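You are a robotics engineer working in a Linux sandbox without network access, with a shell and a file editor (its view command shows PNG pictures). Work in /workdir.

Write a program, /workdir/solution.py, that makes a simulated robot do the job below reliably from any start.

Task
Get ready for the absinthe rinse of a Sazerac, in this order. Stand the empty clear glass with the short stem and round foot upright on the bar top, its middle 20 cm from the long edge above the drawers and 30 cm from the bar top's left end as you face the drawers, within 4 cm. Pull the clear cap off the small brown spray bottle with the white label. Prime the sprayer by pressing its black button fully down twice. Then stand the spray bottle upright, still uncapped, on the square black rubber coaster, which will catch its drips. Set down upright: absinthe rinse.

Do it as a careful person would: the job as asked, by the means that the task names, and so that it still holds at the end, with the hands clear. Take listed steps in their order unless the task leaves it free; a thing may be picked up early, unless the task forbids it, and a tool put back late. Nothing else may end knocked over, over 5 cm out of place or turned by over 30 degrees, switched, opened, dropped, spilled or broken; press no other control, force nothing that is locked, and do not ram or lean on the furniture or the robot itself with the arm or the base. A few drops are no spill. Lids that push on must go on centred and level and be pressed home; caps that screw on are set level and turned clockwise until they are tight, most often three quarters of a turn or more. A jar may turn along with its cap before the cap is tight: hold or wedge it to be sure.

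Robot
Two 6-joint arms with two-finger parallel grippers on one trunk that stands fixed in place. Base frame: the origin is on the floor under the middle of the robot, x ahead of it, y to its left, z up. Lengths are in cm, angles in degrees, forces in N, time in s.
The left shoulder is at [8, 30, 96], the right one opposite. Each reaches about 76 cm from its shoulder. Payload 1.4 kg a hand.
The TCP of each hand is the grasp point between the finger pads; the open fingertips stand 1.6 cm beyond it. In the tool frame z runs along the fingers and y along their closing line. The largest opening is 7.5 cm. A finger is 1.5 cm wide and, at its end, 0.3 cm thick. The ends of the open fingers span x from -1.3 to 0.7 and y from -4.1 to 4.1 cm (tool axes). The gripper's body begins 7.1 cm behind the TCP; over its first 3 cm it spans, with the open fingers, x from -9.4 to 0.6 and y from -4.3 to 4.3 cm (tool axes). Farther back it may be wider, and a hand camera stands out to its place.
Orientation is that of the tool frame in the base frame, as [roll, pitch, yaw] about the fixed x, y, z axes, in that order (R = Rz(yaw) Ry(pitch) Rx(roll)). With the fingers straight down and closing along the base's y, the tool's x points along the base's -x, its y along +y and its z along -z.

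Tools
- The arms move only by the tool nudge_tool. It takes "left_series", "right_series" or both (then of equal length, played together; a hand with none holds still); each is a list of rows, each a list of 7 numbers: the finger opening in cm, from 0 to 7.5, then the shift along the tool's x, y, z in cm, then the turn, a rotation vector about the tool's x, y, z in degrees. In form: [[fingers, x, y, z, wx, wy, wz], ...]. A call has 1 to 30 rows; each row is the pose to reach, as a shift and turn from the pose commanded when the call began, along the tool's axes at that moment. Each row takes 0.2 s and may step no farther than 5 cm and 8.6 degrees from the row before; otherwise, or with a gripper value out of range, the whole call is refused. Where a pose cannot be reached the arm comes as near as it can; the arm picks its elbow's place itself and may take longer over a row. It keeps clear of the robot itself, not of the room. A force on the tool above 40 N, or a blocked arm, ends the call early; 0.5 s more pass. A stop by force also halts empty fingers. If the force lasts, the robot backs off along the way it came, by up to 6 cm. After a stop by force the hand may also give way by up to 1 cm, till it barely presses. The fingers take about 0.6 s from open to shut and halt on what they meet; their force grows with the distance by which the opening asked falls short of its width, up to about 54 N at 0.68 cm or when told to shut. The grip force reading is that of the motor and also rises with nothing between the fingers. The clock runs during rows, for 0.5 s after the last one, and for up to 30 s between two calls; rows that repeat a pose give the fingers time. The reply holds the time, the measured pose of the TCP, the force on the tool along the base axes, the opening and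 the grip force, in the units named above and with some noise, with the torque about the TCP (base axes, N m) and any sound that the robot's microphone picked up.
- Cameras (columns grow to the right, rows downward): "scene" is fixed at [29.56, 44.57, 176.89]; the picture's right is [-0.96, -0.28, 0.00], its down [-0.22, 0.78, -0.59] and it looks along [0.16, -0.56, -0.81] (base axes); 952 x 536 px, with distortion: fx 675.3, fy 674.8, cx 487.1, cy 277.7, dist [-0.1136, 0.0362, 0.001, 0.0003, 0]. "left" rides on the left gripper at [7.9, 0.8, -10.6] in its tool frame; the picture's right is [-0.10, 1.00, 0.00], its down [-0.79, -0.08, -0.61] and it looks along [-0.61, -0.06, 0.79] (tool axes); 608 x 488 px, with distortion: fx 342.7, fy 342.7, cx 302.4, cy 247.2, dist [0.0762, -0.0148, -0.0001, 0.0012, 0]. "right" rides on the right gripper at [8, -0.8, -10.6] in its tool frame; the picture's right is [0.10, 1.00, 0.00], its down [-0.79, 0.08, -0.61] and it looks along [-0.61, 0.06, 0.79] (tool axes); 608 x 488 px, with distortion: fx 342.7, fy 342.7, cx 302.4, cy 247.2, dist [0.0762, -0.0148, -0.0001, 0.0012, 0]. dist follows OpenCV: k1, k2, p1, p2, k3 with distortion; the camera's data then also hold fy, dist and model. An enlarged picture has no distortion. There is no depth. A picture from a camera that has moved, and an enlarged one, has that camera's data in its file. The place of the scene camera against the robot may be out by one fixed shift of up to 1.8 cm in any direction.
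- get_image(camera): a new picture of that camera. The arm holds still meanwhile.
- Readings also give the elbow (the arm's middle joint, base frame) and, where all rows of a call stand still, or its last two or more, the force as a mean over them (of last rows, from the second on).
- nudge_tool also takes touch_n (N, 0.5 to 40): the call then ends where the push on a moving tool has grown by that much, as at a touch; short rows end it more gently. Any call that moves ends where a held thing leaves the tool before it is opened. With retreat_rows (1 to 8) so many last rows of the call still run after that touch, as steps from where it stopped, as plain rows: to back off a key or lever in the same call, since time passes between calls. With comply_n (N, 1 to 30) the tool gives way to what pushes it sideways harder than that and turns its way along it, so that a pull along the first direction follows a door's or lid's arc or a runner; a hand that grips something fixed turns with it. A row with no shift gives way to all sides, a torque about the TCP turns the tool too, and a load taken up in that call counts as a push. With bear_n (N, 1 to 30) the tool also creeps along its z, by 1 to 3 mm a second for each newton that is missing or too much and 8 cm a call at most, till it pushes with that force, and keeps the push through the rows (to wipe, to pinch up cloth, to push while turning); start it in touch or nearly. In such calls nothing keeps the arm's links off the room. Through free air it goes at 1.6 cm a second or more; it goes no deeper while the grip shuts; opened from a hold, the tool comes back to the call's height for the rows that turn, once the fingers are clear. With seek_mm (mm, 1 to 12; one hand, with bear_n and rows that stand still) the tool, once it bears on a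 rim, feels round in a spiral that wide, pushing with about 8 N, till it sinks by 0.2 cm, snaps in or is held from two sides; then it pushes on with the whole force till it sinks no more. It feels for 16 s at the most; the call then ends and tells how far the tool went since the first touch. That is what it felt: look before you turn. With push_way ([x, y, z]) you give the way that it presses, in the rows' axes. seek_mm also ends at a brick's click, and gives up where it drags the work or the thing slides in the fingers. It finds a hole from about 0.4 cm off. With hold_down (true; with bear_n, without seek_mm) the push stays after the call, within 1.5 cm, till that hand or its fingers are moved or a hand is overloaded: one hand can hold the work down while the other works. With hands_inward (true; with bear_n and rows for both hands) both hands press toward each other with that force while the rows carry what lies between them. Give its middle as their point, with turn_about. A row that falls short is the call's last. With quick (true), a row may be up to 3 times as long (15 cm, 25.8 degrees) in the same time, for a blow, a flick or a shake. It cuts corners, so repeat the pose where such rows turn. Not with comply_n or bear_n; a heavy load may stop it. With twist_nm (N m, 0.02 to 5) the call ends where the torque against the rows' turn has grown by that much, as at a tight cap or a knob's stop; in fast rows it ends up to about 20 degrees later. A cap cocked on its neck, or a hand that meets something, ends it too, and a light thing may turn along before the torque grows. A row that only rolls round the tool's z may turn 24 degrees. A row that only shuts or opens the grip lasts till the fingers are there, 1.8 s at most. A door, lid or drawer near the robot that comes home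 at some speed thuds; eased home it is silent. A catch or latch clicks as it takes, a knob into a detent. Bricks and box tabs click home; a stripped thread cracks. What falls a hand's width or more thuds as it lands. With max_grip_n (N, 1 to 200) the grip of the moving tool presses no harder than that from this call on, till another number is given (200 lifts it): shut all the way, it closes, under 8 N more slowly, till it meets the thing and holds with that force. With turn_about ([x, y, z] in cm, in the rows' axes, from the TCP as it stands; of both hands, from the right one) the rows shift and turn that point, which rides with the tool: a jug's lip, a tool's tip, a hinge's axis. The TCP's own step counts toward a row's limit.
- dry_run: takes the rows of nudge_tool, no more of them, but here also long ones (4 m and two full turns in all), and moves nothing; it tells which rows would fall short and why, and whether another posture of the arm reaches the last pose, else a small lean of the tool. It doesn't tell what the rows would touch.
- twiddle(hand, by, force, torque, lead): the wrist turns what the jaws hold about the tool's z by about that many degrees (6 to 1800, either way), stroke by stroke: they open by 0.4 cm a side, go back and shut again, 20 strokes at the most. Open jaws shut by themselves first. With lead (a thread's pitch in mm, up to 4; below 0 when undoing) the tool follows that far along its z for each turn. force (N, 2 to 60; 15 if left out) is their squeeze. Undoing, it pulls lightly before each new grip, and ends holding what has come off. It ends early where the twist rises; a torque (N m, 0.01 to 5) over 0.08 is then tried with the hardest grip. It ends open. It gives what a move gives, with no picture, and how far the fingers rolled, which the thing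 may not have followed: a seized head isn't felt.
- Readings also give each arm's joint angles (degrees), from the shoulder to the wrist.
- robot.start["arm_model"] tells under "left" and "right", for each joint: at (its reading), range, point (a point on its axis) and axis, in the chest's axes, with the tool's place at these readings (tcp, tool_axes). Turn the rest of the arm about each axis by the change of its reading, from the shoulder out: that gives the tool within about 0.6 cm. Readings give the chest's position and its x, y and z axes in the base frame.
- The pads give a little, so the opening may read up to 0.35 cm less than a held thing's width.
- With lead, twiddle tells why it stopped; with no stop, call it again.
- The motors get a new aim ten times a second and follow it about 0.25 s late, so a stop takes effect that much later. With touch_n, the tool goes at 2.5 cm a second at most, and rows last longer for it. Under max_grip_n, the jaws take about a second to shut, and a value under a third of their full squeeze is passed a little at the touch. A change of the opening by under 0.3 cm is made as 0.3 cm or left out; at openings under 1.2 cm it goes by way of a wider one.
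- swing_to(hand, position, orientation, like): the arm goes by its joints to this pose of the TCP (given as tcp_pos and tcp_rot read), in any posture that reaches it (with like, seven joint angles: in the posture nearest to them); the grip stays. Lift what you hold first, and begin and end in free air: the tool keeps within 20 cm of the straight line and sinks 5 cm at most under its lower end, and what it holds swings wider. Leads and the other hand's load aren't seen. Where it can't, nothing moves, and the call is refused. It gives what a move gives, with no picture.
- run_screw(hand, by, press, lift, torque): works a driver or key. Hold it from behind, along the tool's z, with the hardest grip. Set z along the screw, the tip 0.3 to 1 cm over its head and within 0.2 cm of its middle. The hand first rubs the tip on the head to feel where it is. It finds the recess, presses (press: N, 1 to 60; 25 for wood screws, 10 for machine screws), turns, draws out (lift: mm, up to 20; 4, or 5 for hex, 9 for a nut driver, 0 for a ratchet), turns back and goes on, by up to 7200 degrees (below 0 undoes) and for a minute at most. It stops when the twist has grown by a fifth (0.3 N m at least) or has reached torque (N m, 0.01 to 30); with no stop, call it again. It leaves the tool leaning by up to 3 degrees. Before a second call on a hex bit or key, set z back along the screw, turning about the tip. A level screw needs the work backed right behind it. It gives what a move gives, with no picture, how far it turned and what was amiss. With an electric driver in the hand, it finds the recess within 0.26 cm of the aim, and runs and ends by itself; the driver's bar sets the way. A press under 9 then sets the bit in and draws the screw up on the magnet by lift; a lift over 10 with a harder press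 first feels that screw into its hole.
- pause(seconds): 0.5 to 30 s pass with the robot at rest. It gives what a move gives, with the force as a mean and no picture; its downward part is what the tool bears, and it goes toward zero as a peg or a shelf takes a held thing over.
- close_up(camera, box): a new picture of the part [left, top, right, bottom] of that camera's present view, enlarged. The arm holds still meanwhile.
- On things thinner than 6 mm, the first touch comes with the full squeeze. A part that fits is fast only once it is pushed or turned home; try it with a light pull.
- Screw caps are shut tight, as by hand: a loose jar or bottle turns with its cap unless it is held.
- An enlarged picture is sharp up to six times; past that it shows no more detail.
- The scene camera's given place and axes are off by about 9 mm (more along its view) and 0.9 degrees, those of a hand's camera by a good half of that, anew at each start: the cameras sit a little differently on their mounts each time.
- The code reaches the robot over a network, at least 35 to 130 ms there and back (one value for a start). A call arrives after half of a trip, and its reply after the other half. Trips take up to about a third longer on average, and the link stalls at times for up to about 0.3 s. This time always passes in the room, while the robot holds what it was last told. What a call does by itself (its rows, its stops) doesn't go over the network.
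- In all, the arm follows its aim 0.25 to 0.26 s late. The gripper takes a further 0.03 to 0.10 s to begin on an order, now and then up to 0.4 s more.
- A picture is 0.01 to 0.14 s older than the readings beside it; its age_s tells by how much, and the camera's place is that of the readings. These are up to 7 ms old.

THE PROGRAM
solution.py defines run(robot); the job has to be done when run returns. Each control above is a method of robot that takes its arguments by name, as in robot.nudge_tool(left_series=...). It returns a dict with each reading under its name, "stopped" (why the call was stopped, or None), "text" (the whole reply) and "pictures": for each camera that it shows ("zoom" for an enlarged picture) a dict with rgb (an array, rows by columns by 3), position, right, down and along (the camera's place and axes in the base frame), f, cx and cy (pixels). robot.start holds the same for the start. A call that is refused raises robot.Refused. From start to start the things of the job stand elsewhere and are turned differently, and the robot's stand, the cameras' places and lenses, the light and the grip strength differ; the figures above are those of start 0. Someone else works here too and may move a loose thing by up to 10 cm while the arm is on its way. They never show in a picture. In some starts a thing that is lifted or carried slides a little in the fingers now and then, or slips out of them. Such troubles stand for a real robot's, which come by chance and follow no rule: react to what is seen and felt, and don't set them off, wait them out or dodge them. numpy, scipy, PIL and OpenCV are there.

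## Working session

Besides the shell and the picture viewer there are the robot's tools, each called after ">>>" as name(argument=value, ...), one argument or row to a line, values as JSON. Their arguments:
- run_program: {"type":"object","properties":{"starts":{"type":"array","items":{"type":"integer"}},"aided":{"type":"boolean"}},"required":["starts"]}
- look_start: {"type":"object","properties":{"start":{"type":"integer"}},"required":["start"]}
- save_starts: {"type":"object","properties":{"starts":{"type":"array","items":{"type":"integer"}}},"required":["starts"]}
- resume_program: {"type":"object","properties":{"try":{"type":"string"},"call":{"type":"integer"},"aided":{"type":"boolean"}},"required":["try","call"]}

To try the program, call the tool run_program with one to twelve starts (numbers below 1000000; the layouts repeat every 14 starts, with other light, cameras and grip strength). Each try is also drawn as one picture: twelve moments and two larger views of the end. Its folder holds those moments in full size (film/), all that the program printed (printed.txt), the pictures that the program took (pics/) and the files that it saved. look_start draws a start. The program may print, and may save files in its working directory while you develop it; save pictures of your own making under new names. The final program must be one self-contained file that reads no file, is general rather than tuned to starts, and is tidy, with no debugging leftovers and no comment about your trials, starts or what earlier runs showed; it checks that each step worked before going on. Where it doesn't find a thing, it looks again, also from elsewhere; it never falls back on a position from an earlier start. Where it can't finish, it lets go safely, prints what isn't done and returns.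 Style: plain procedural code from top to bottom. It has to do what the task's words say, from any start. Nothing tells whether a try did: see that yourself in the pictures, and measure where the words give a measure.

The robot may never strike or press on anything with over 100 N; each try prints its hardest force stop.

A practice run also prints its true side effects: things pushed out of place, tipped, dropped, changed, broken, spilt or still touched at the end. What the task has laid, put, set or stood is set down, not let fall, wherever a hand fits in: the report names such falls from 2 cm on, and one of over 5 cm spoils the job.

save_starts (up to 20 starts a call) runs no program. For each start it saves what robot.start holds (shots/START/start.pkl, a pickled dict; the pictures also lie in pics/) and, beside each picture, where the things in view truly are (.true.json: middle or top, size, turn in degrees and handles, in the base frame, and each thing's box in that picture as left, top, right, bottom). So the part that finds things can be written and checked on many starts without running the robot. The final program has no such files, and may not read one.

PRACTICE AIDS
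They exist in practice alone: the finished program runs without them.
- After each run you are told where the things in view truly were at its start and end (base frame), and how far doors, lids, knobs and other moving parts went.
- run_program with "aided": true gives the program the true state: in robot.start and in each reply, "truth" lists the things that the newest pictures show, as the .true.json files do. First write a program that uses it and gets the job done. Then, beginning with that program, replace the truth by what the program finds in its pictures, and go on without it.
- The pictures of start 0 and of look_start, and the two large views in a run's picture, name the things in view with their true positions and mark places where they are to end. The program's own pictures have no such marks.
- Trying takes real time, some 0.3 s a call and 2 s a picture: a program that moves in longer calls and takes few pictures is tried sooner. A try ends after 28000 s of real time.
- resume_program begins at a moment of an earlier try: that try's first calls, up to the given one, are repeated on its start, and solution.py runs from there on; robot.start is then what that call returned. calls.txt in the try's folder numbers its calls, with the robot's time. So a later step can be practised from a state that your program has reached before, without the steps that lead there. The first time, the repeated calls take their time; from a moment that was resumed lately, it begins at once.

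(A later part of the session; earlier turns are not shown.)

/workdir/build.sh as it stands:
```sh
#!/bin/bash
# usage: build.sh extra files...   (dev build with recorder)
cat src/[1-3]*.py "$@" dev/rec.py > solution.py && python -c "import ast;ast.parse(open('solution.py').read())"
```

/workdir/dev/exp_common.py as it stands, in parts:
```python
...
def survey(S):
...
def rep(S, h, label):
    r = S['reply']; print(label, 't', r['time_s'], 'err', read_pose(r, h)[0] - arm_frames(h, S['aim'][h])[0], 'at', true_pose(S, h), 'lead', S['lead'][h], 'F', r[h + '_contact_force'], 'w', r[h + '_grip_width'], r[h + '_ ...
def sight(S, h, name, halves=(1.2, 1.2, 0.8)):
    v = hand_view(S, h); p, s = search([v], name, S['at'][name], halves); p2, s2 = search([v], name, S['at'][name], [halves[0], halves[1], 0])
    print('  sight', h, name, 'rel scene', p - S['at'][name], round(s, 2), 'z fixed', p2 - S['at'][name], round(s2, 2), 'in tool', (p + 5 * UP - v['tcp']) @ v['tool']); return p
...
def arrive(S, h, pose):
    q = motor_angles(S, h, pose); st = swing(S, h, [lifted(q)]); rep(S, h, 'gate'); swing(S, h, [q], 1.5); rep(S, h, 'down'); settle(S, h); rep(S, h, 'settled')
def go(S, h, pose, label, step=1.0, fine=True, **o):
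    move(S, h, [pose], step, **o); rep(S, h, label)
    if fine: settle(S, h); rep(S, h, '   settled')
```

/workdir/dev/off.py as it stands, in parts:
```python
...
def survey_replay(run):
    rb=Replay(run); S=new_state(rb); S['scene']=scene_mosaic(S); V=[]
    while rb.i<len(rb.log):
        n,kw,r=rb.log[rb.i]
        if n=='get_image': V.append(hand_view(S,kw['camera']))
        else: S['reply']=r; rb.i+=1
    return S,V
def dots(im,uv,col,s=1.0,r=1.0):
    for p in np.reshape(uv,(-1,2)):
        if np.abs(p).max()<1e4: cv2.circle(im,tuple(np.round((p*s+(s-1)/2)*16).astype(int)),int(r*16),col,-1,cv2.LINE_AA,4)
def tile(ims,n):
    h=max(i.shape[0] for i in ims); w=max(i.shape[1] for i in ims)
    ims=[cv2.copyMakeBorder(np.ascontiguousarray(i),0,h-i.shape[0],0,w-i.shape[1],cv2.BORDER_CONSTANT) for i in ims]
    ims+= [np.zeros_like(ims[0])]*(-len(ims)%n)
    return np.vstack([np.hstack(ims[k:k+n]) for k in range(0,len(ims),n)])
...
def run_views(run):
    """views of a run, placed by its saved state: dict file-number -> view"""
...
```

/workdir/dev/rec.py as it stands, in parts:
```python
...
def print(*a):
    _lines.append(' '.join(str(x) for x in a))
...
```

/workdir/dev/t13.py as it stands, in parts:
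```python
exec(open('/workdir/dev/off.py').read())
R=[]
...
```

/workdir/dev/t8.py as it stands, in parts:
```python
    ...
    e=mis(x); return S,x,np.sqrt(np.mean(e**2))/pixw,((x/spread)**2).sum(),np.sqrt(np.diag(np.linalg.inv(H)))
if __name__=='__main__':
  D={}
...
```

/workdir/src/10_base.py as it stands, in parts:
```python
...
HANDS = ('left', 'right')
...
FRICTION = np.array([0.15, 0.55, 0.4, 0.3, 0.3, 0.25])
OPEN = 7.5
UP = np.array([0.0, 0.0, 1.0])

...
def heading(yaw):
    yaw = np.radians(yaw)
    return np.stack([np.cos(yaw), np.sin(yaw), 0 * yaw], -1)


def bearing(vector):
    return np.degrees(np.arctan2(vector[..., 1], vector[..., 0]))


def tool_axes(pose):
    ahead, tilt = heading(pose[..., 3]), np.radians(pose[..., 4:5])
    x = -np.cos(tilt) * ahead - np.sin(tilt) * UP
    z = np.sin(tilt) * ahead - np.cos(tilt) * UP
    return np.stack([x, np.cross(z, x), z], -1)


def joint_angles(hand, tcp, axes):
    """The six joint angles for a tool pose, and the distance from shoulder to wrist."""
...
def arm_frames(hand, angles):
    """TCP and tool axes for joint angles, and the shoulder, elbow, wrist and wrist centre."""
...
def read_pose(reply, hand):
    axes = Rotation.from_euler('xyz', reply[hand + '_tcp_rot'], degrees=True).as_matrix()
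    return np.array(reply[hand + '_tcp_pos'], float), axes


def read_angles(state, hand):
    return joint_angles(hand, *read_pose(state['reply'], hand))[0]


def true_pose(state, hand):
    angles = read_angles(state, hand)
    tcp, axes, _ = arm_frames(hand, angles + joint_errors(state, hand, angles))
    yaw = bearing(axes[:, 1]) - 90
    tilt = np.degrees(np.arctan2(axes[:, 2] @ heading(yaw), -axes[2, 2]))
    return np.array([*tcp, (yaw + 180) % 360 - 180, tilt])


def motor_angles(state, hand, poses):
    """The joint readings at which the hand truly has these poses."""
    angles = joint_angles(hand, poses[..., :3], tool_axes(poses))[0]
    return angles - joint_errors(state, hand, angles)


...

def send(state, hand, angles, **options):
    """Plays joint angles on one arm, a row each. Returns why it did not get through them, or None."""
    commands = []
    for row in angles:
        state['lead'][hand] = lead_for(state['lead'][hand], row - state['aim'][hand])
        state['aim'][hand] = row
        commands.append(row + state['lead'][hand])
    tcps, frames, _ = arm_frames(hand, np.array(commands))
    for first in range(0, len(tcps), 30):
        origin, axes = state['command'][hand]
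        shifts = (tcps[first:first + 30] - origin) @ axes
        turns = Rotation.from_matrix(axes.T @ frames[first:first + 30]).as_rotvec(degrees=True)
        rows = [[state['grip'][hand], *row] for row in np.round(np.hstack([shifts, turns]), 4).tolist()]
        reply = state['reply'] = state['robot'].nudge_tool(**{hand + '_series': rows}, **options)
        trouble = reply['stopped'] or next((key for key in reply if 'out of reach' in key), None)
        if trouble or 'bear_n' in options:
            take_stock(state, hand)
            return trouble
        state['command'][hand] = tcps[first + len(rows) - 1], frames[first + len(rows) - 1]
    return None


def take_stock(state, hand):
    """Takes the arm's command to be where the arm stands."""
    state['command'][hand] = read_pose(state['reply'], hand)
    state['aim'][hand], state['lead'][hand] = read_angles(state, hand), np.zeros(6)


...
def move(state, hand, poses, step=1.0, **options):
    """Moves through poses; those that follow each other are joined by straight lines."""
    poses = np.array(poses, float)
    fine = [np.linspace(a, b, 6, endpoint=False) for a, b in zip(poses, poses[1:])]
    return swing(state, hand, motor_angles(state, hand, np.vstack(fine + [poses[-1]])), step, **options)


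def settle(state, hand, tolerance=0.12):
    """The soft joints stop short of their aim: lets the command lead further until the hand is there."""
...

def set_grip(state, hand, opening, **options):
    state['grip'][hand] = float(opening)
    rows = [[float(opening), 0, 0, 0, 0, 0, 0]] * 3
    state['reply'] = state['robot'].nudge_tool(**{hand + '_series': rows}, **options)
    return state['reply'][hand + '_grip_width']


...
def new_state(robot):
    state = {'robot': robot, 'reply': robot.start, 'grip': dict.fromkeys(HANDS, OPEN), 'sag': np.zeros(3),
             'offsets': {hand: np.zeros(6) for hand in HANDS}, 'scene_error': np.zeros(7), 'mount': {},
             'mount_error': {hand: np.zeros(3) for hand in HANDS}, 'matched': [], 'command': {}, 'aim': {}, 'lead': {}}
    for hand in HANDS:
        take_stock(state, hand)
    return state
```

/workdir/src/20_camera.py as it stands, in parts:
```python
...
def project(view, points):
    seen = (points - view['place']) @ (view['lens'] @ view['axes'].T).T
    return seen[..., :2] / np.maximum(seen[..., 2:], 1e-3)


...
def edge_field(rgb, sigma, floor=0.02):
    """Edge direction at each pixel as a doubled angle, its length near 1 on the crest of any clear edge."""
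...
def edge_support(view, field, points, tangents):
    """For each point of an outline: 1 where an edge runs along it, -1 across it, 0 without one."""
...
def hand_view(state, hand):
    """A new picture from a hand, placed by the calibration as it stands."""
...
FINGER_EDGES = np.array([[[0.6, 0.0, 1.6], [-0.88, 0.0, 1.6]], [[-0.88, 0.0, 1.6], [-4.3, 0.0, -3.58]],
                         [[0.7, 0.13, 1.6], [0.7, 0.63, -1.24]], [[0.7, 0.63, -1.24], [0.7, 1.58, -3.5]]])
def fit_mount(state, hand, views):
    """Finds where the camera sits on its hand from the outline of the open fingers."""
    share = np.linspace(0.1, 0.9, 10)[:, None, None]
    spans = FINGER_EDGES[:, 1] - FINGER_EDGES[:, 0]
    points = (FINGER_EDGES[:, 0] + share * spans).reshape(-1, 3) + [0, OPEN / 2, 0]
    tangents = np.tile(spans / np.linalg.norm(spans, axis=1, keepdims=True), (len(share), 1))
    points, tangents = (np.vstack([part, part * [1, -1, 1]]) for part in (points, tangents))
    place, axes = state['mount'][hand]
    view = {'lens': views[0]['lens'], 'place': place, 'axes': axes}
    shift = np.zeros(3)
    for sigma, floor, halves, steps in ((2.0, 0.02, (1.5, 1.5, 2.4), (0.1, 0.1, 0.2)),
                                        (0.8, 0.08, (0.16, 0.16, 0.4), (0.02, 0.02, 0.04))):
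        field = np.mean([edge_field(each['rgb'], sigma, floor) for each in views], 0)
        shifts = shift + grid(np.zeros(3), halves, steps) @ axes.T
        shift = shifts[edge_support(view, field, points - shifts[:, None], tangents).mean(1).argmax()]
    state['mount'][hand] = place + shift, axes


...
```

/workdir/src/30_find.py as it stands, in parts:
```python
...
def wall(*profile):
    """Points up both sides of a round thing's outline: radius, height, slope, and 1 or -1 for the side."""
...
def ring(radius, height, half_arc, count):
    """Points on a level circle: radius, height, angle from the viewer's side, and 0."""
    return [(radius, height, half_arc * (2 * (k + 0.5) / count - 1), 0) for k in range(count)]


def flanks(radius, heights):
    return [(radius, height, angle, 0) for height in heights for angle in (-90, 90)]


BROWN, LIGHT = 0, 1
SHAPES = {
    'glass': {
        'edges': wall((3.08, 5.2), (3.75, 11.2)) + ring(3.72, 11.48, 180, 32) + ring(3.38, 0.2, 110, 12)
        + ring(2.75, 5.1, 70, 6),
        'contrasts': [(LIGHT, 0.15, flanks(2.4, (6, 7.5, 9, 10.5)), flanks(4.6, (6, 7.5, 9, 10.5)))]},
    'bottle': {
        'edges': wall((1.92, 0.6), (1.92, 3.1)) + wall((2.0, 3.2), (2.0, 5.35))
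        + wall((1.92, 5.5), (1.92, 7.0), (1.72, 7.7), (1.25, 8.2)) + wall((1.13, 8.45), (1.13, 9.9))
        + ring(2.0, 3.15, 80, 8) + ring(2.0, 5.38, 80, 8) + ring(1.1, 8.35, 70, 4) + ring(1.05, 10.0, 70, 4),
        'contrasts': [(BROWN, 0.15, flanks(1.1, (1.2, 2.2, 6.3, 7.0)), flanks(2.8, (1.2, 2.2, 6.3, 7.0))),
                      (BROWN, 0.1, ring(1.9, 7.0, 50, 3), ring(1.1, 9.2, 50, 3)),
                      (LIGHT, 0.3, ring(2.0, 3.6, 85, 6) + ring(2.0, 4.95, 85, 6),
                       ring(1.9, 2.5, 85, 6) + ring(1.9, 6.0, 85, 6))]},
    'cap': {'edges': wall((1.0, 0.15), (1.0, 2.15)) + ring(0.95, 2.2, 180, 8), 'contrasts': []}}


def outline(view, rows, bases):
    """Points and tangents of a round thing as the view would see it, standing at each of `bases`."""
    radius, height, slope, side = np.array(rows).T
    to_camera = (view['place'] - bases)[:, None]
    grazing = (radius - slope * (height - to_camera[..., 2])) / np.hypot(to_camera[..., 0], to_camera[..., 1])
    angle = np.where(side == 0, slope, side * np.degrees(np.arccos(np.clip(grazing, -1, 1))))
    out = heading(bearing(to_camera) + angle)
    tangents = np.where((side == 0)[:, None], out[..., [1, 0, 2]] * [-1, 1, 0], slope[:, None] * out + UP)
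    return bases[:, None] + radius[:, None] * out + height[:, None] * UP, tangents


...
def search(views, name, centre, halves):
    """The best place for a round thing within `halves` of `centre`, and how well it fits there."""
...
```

View /workdir/pics/a.png

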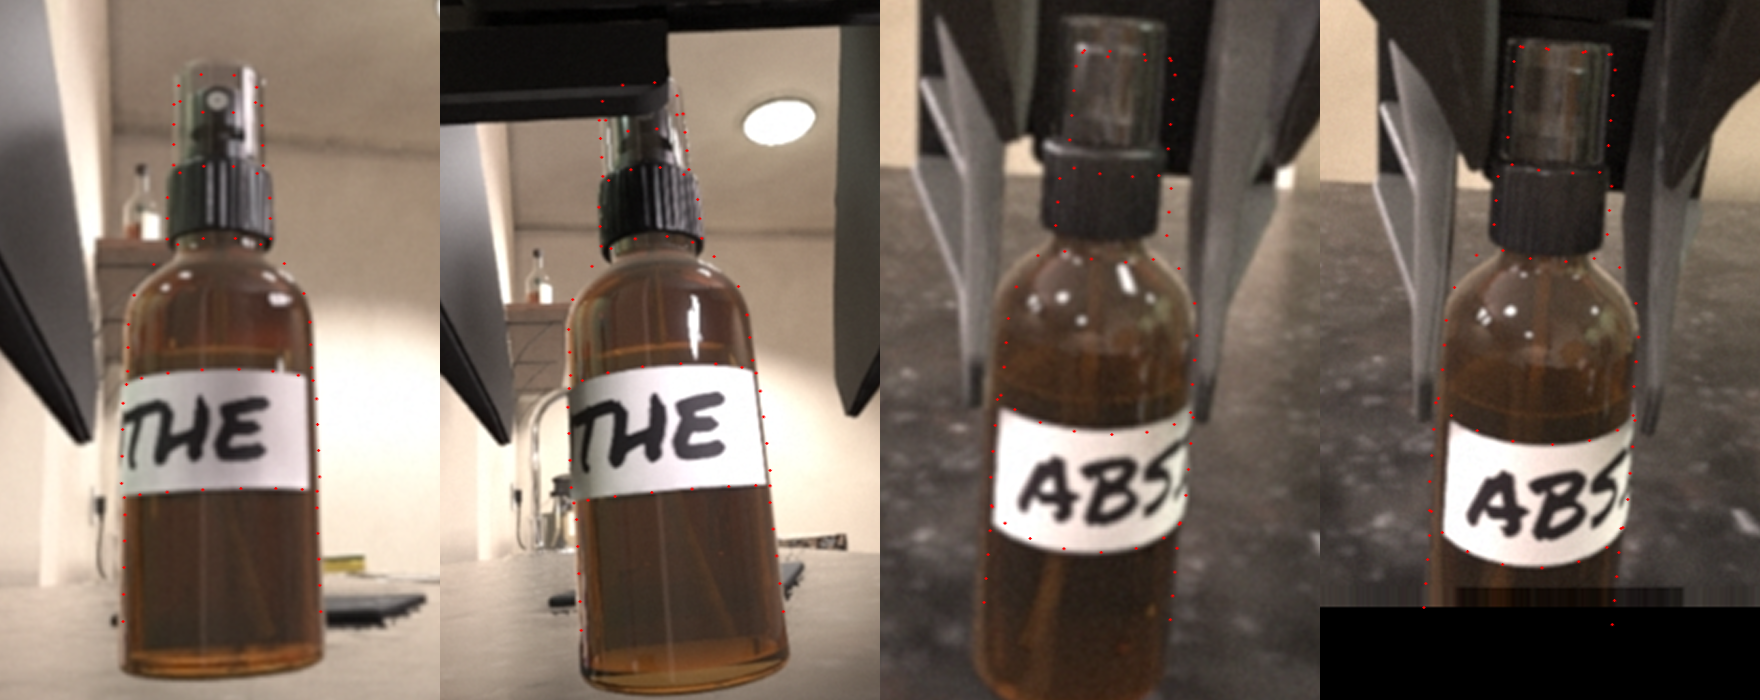

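```bash
cd /workdir
cat > dev/t14.py <<'EOF'
exec(open('/workdir/dev/off.py').read())
def flat(v,base,w=2.6,z0=-.6,z1=13.2,s=72):
    a=heading(bearing(v['place']-base)+90)
    U,Z=np.meshgrid(np.arange(-w,w,1/s),np.arange(z1,z0,-1/s))
    im=cv2.remap(v['rgb'],project(v,base+U[...,None]*a+Z[...,None]*UP).astype(np.float32),None,cv2.INTER_CUBIC)
    im=(255*(im/255.)**.7).astype(np.uint8)
    for z in np.arange(0,13.1,.5):
        y=int((z1-z)*s); cv2.line(im,(0,y),(14 if z%1 else 30,y),(255,0,0),1)
        if z%1==0: cv2.putText(im,'%d'%z,(3,y-3),0,.4,(0,0,255))
    def f(P):
        r=P-v['place']; n=np.cross(a,UP); Q=v['place']+r*(((base-v['place'])@n)/(r@n))[:,None]-base
        return np.stack([(Q@a+w)*s,(z1-Q[:,2])*s],1)
    return im,f
if __name__=='__main__':
  SHAPES['m']={'edges':wall((1.93,.4),(1.93,7))+wall((1.15,8.5),(1.15,9.9))+wall((1,10.3),(1,12.1))+ring(1.85,0,70,14)+ring(.92,12.3,60,8),'contrasts':[]}
  ims=[]
  for run,ks in (('007_start7',(43,51)),('006_start7',(42,51,53))):
    S,V=run_views(run); B=S['at']['bottle']
    for k in ks:
        v=V[k]; p,s=search([v],'m',B,[1,1,.5]); print(k,p-B,s,v['place']-B)
        im,f=flat(v,p); dots(im,f(np.vstack([outline(v,SHAPES['bottle']['edges'],p[None])[0][0],outline(v,SHAPES['cap']['edges'],p[None]+[0,0,10.05])[0][0]])),(255,0,0),r=1.5); ims.append(im)
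  cv2.imwrite('pics/a.png',tile(ims,5)[:,:,::-1])
EOF
python dev/t14.py
```

```text
43 [-0.22 -0.65  0.15] 0.50833688260862 [ 1.79 17.95  2.02]
51 [-0.31 -0.71  0.15] 0.5295751242981318 [ 2.55 12.29  2.74]
42 [-0.22 -0.75  0.19] 0.46646088899033067 [-0.79 18.06  4.83]
51 [-0.03 -0.74  0.06] 0.5685729232457366 [-0.51 12.47  3.  ]
53 [-0.19 -1.64 -0.15] 0.4698880021981094 [-0.56 12.51  2.94]
```

View /workdir/pics/a.png

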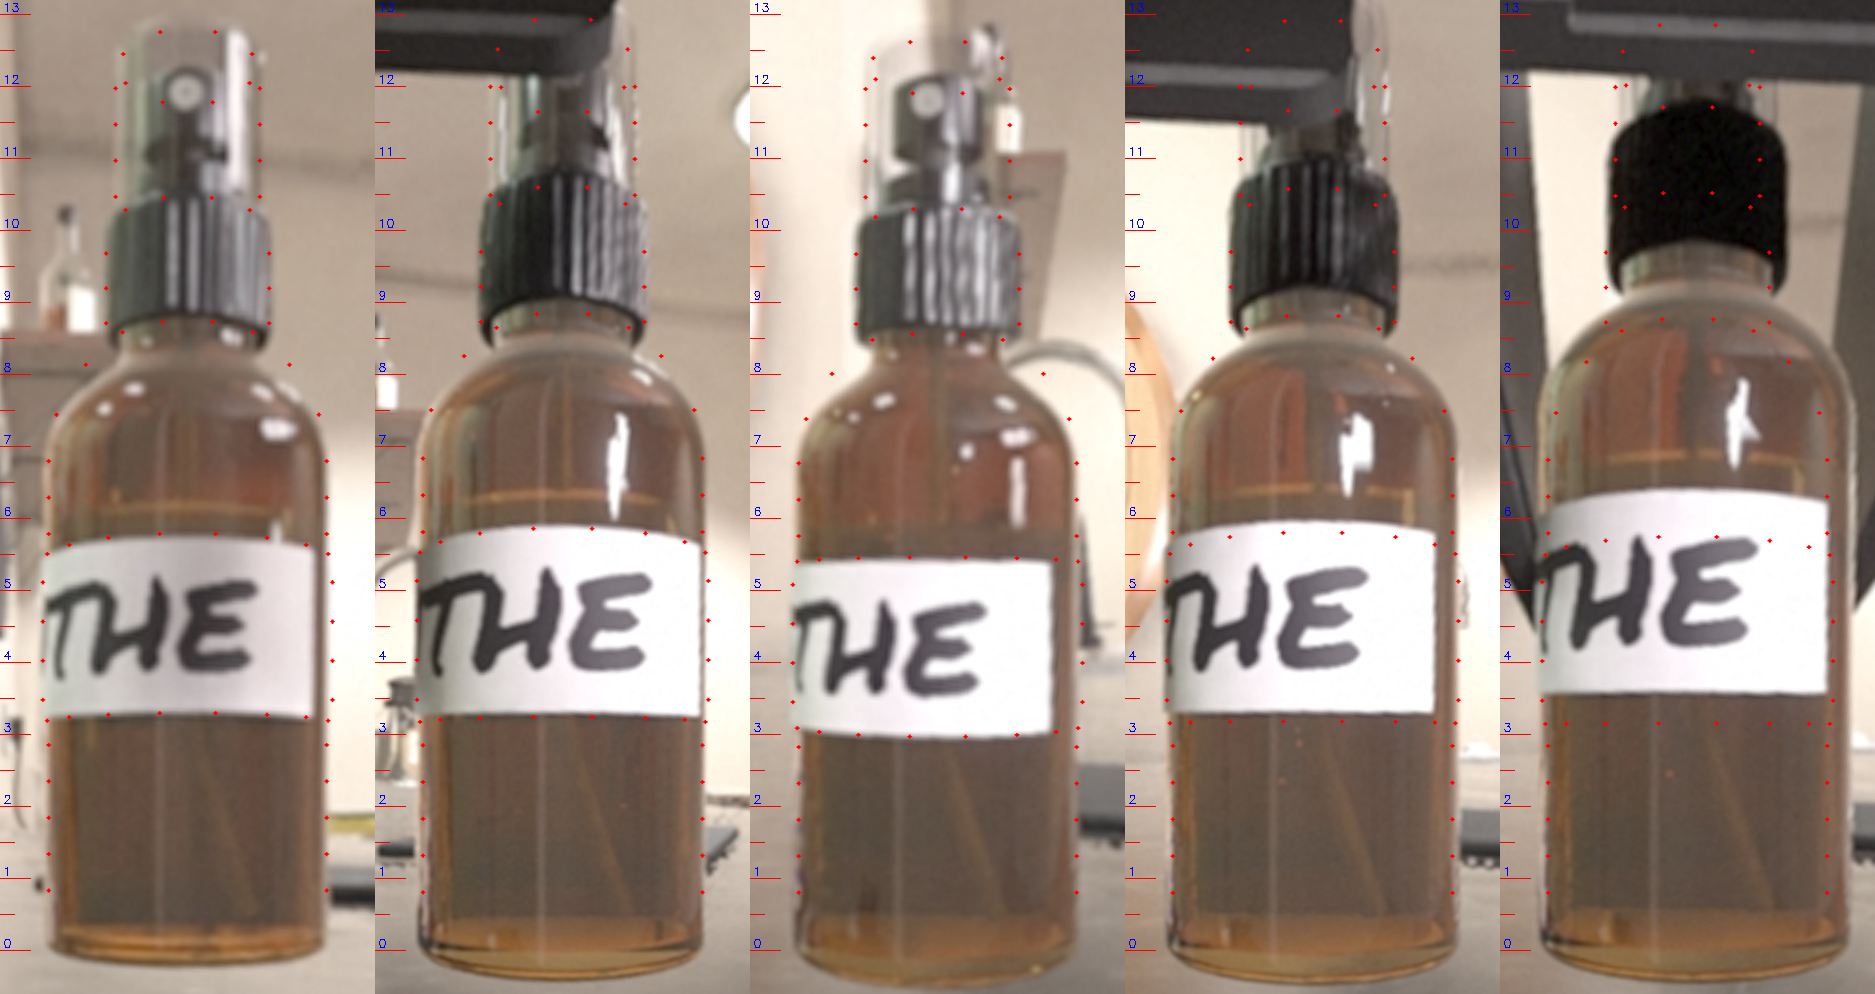

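```bash
cd /workdir && cat > dev/t15.py <<'EOF'
exec(open('/workdir/dev/off.py').read())
from scipy.optimize import minimize
ims=[]
for run in sorted(glob.glob('runs/004_*')):
    S,V=survey_replay(run)
    for h in HANDS:
        W=[v for v in V if v['hand']==h]; p0=S['mount'][h][0]; fit_mount(S,h,W[:5]); place,axes=S['mount'][h]
        W=W[4:8]; F=[edge_field(v['rgb'],.8,.05) for v in W]
        share=np.linspace(.1,.9,14)[:,None,None]; sp=FINGER_EDGES[:,1]-FINGER_EDGES[:,0]
        P=(FINGER_EDGES[:,0]+share*sp).reshape(-1,3); T=np.tile(sp/np.linalg.norm(sp,axis=1,keepdims=True),(len(share),1)); T=np.vstack([T,T*[1,-1,1]])
        def pts(v,w): Q=P+[0,v['opening']/2+w,0]; return np.vstack([Q,Q*[1,-1,1]])
        def score(x,idx): return np.mean([edge_support({'lens':W[i]['lens'],'place':place+x[:3],'axes':axes},F[i],pts(W[i],x[3])[None],T).mean() for i in idx])
        best=None
        for w in np.arange(-.3,.31,.05):
            x0=np.r_[-axes[:,2]*w/3.75*14,w]
            r=minimize(lambda x:-score(x,(0,1,2)),x0,method='Nelder-Mead',options=dict(initial_simplex=x0+np.vstack([np.zeros(4),.04*np.eye(4)]),xatol=.003,fatol=1e-4))
            if best is None or r.fun<best.fun: best=r
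        print(run,h,[v['opening'] for v in W],'mount shift',place-p0,'extra',best.x,'score %.2f from %.2f'%(-best.fun,score(np.zeros(4),(0,1,2))),[round(score(best.x,(i,)),2) for i in range(4)])
        if 'start4' in run and h=='left':
            for v in W:
                im=cv2.resize(v['rgb'],None,fx=2,fy=2,interpolation=cv2.INTER_CUBIC); im=(255*(im/255.)**.6).astype(np.uint8); dots(im,project({'lens':v['lens'],'place':place+best.x[:3],'axes':axes},pts(v,best.x[3])),(255,0,0),2,1.2); ims.append(im[340:860,150:1090][::-1,::-1])
cv2.imwrite('pics/a.png',tile(ims,2)[:,:,::-1])
EOF
python dev/t15.py
```

```text
runs/004_start23 left [7.5, 5.0, 2.51, 0.0] mount shift [-0.17 -0.58 -0.07] extra [ 0.12  0.01 -0.2   0.06] score 0.71 from 0.63 [np.float64(0.7), np.float64(0.71), np.float64(0.71), np.float64(0.18)]
runs/004_start23 right [7.5, 5.0, 2.51, 0.0] mount shift [-0.83 -0.24  0.09] extra [ 0.1  -0.03 -0.18  0.05] score 0.77 from 0.68 [np.float64(0.75), np.float64(0.79), np.float64(0.77), np.float64(0.14)]
runs/004_start4 left [7.5, 4.99, 2.51, 0.0] mount shift [-0.48  0.5  -0.13] extra [ 0.14  0.05 -0.28  0.06] score 0.54 from 0.47 [np.float64(0.56), np.float64(0.55), np.float64(0.53), np.float64(0.08)]
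runs/004_start4 right [7.5, 4.99, 2.51, 0.0] mount shift [ 0.52  0.43 -0.29] extra [ 0.13 -0.01 -0.21  0.06] score 0.76 from 0.64 [np.float64(0.8), np.float64(0.77), np.float64(0.71), np.float64(0.23)]
runs/004_start6 left [7.5, 4.99, 2.5, 0.0] mount shift [-0.3  -0.09  0.52] extra [ 0.14  0.03 -0.24  0.07] score 0.64 from 0.54 [np.float64(0.58), np.float64(0.66), np.float64(0.66), np.float64(0.11)]
runs/004_start6 right [7.5, 4.99, 2.5, 0.0] mount shift [-0.48 -0.17  0.5 ] extra [ 0.13 -0.01 -0.21  0.07] score 0.72 from 0.64 [np.float64(0.78), np.float64(0.77), np.float64(0.62), np.float64(0.09)]
```

View /workdir/pics/a.png

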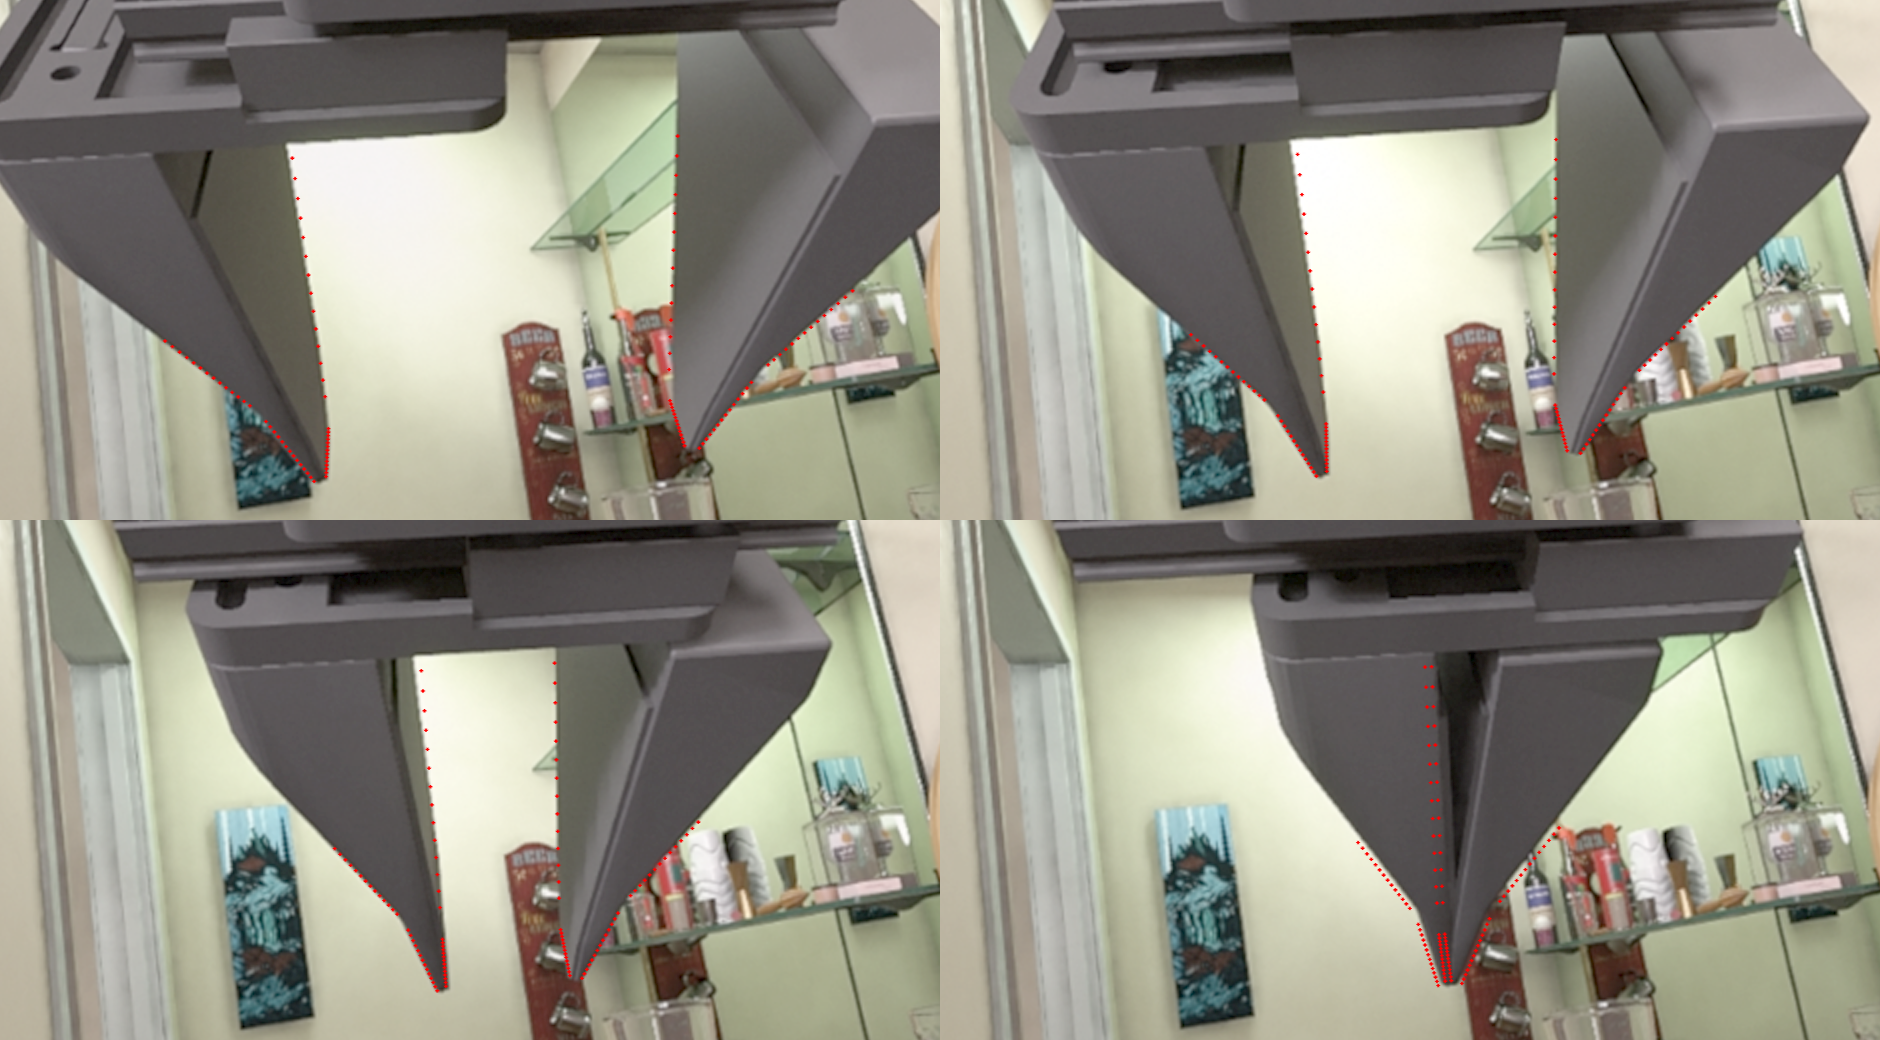

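```bash
cd /workdir && python - <<'EOF'
s=open('src/20_camera.py').read()
s=s.replace("+ [0, OPEN / 2, 0]","+ [0, OPEN / 2 + 0.06, 0]")
open('src/20_camera.py','w').write(s)
s=open('src/30_find.py').read()
a=s.index("    'bottle': {"); b=s.index("def outline")
s=s[:a]+'''    'bottle': {
        'edges': wall((1.92, 0.5), (1.93, 6.9), (1.72, 7.4), (1.15, 8.0)) + wall((1.14, 8.5), (1.14, 9.95))
        + ring(1.96, 3.15, 80, 8) + ring(1.96, 5.38, 80, 8) + ring(1.12, 8.4, 70, 5) + ring(1.08, 10.05, 70, 5)
        + ring(1.82, 0.02, 60, 4),
        'contrasts': [(BROWN, 0.15, flanks(1.1, (1.2, 2.2, 6.3, 7.0)), flanks(2.8, (1.2, 2.2, 6.3, 7.0))),
                      (BROWN, 0.1, ring(1.9, 7.0, 50, 3), ring(1.1, 9.2, 50, 3)),
                      (LIGHT, 0.3, ring(2.0, 3.6, 85, 6) + ring(2.0, 4.95, 85, 6),
                       ring(1.9, 2.5, 85, 6) + ring(1.9, 6.0, 85, 6))]},
    'cap': {'edges': wall((1.0, 0.15), (1.0, 2.15)) + ring(0.95, 2.2, 180, 8), 'contrasts': []}}


'''+s[b:]
open('src/30_find.py','w').write(s)
s=open('src/10_base.py').read()
s=s.replace('''def send(state, hand, angles, **options):
    """Plays joint angles on one arm, a row each. Returns why it did not get through them, or None."""
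    commands = []
    for row in angles:''','''def windup(hand, angles):
    """How far each joint's command must lead for the hand to press down with 1 N."""
    tcp = arm_frames(hand, angles)[0]
    drops = tcp[..., None, 2] - arm_frames(hand, angles[..., None, :] + 0.01 * np.eye(6))[0][..., 2]
    return np.degrees(drops / 100 / np.radians(0.01) / STIFFNESS)


def send(state, hand, angles, press=None, **options):
    """Plays joint angles on one arm, a row each, while its downward force goes over to `press`.

    Returns why it did not get through the rows, or None.
    """
    press = state['press'][hand] if press is None else press
    forces = np.linspace(state['press'][hand], press, len(angles) + 1)[1:]
    state['press'][hand] = press
    commands = []
    for row, force in zip(angles, forces):''')
s=s.replace("commands.append(row + state['lead'][hand])","commands.append(row + state['lead'][hand] + force * windup(hand, row))")
s=s.replace("if trouble or 'bear_n' in options:","if trouble:")
s=s.replace("    state['aim'][hand], state['lead'][hand] = read_angles(state, hand), np.zeros(6)","    state['aim'][hand], state['lead'][hand], state['press'][hand] = read_angles(state, hand), np.zeros(6), 0.0")
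s=s.replace("def set_grip(",'''def bear(state, hand, force, rate=2.0):
    """Presses down with `force` N, or pulls up below zero, where the hand is aimed; `rate` N a row."""
    count = int(abs(force - state['press'][hand]) / rate) + 1
    return send(state, hand, [state['aim'][hand]] * count, press=force)


def set_grip(''')
s=s.replace("'aim': {}, 'lead': {}}","'aim': {}, 'lead': {},\n             'press': {}}")
s=s.replace("OPEN = 7.5\n","STIFFNESS = np.array([80.0, 80.0, 80.0, 10.0, 10.0, 10.0])\nOPEN = 7.5\n")
open('src/10_base.py','w').write(s)
s=open('dev/exp_common.py').read()
s=s.replace("'lead', S['lead'][h],","'lead', S['lead'][h].round(1), 'span %.1f' % joint_angles(h, *read_pose(r, h))[1],")
s=s.replace("""'reach' in k})
""","""'reach' in k})
    if r['stopped'] or any('out of reach' in k for k in r): print(r['text']); raise RuntimeError('trouble')
""")
open('dev/exp_common.py','w').write(s)
EOF
cat > dev/expC.py <<'EOF'
def run(robot):
    S = new_state(robot); survey(S); B = S['at']['bottle']
    h = 'left'; yaw, tilt, H = -40, 68, 6.1
    arrive(S, h, pose_at(B, H + 0.5, yaw, tilt, 4.5))
    p = sight(S, h, 'bottle')
    go(S, h, pose_at(p, H, yaw, tilt, 0.6), 'in')
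    p = sight(S, h, 'bottle')
    set_grip(S, h, 0, max_grip_n=45); rep(S, h, 'gripped')
    a = true_pose(S, h); W = np.array([45, -4, 93.]); b = pose_at(W, H, -88, tilt, .6); lift = np.array([0, 0, 2.5, 0, 0])
    move(S, h, [a + lift, b + lift], 1.5); rep(S, h, 'carried'); settle(S, h); hand_view(S, h)
    go(S, h, b, 'set', 0.6)
    bear(S, h, 8); rep(S, h, 'preload'); S['at']['bottle'] = W; sight(S, h, 'bottle')
    g = 'right'; y2, t2, H2 = 88, 50, 11.75
    set_grip(S, g, 3.0)
    arrive(S, g, pose_at(W, H2, y2, t2, 4.5))
    p = sight(S, g, 'bottle')
    go(S, g, pose_at(p, H2, y2, t2, 0.5), 'in'); p = sight(S, g, 'bottle'); rep(S, h, 'holder')
    set_grip(S, g, 0, max_grip_n=30); rep(S, g, 'cap gripped'); rep(S, h, 'holder'); hand_view(S, g)
    z0 = true_pose(S, g)[2]
    for f in (4, 7, 10, 13, 16, 19, 22, 25, 28):
        bear(S, h, max(8, f + 3)); bear(S, g, -f); rep(S, g, 'pull %d' % f); rep(S, h, '   holder'); hand_view(S, g)
        if true_pose(S, g)[2] - z0 > 2.2: break
    else:
        bear(S, g, 0); bear(S, h, 0); return
    send(S, g, np.linspace(S['aim'][g], motor_angles(S, g, pose_at(p, H2 + 4, y2, t2, 3)), 10)[1:], press=0.0); rep(S, g, 'unwound'); hand_view(S, g)
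    bear(S, h, 8); rep(S, h, '   holder')
    c = p - 10 * heading(y2)
    move(S, g, [pose_at(c, H2 + 3, y2, t2, 0.5), pose_at(c, 3.0, y2, t2, 0.5)], 1.5); settle(S, g); rep(S, g, 'low'); hand_view(S, g)
    go(S, g, pose_at(c, 1.7, y2, t2, 0.5), 'down', 0.4); hand_view(S, g)
    set_grip(S, g, 4.0); hand_view(S, g)
    go(S, g, pose_at(c, 3, y2, t2, 5), 'up', 1, False); hand_view(S, g)
    set_grip(S, g, 0)
    move(S, g, [pose_at(c, 14.5, y2, t2, 3)], 2)
    go(S, g, pose_at(p, 14.3, y2, t2, 4), 'high'); p = sight(S, g, 'bottle')
    go(S, g, pose_at(p, 13.9, y2, t2, 0.84), 'over'); sight(S, g, 'bottle')
    go(S, g, pose_at(p, 13.25, y2, t2, 0.84), 'touch', .3, False); hand_view(S, g)
    for f in (3, 6, 9, 12, 16, 20, 24):
        bear(S, g, f); rep(S, g, 'press %d' % f); hand_view(S, g)
        if true_pose(S, g)[2] < p[2] + 12.2: break
    bear(S, g, 0); rep(S, g, 'eased'); hand_view(S, g)
    go(S, g, pose_at(p, 14.2, y2, t2, 0.84), 'release', 1, False); hand_view(S, g)
EOF
./build.sh dev/exp_common.py dev/expC.py; python - <<'EOF'
exec(open('/workdir/dev/off.py').read()); 
def pose_at(base, height, yaw, tilt, back=0.0): return np.array([*(base + height * UP - back * heading(yaw)), yaw, tilt])
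W=np.array([45,-4,93.])
for h,p in (('left',pose_at(np.array([58.7,-.6,93]),6.1,-40,68,.6)),('left',pose_at(W,6.1,-88,68,.6)),('right',pose_at(W,11.75,88,50,.5)),('right',pose_at(W,15.75,88,50,3)),('right',pose_at(W,1.7,88,50,10)),('right',pose_at(W,14.5,88,50,13))):
    q,sp=joint_angles(h,p[:3],tool_axes(p)); w=windup(h,q); print(h,q,sp,'w25',25*w,arm_frames(h,q+25*w)[0]-p[:3],arm_frames(h,q-25*w)[0]-p[:3])
EOF
```

```text
left [-27.12  30.95  87.59  -6.03 -11.93   4.9 ] 41.286174825984496 w25 [ 0.   10.43  8.   29.07  1.69 -0.  ] [-13.69   7.56 -21.01] [-0.71 -0.18 29.31]
left [-26.97  24.6   92.68  12.56 -54.21  34.08] 39.86953903381433 w25 [ 0.    8.57  6.61 17.71 11.09 -0.  ] [ -6.41   6.04 -14.45] [-0.36 -2.09 17.43]
right [ 21.91  26.77  63.52  63.92  44.45 -55.4 ] 46.84101348407081 w25 [  0.     7.82   5.69  10.39 -11.75  -0.  ] [ -3.63  -4.83 -10.45] [-0.33  2.82 13.08]
right [ 18.69  29.3   49.66  78.2   45.78 -59.56] 49.118044567907994 w25 [  0.     7.56   5.24   9.15 -12.31  -0.  ] [-2.31 -4.23 -9.77] [-1.24  2.57 11.86]
right [  8.97  22.95  90.77  53.51  48.77 -73.22] 40.40988145766882 w25 [  0.     6.92   5.08   5.06 -13.67  -0.  ] [-4.5  -4.37 -8.5 ] [ 1.58  3.35 10.65]
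right [  4.56  26.7   55.49  90.06  49.55 -79.85] 48.24626650331675 w25 [  0.     6.71   4.58   3.06 -14.05  -0.  ] [-1.25 -3.82 -8.15] [-1.19  3.03  9.45]
```

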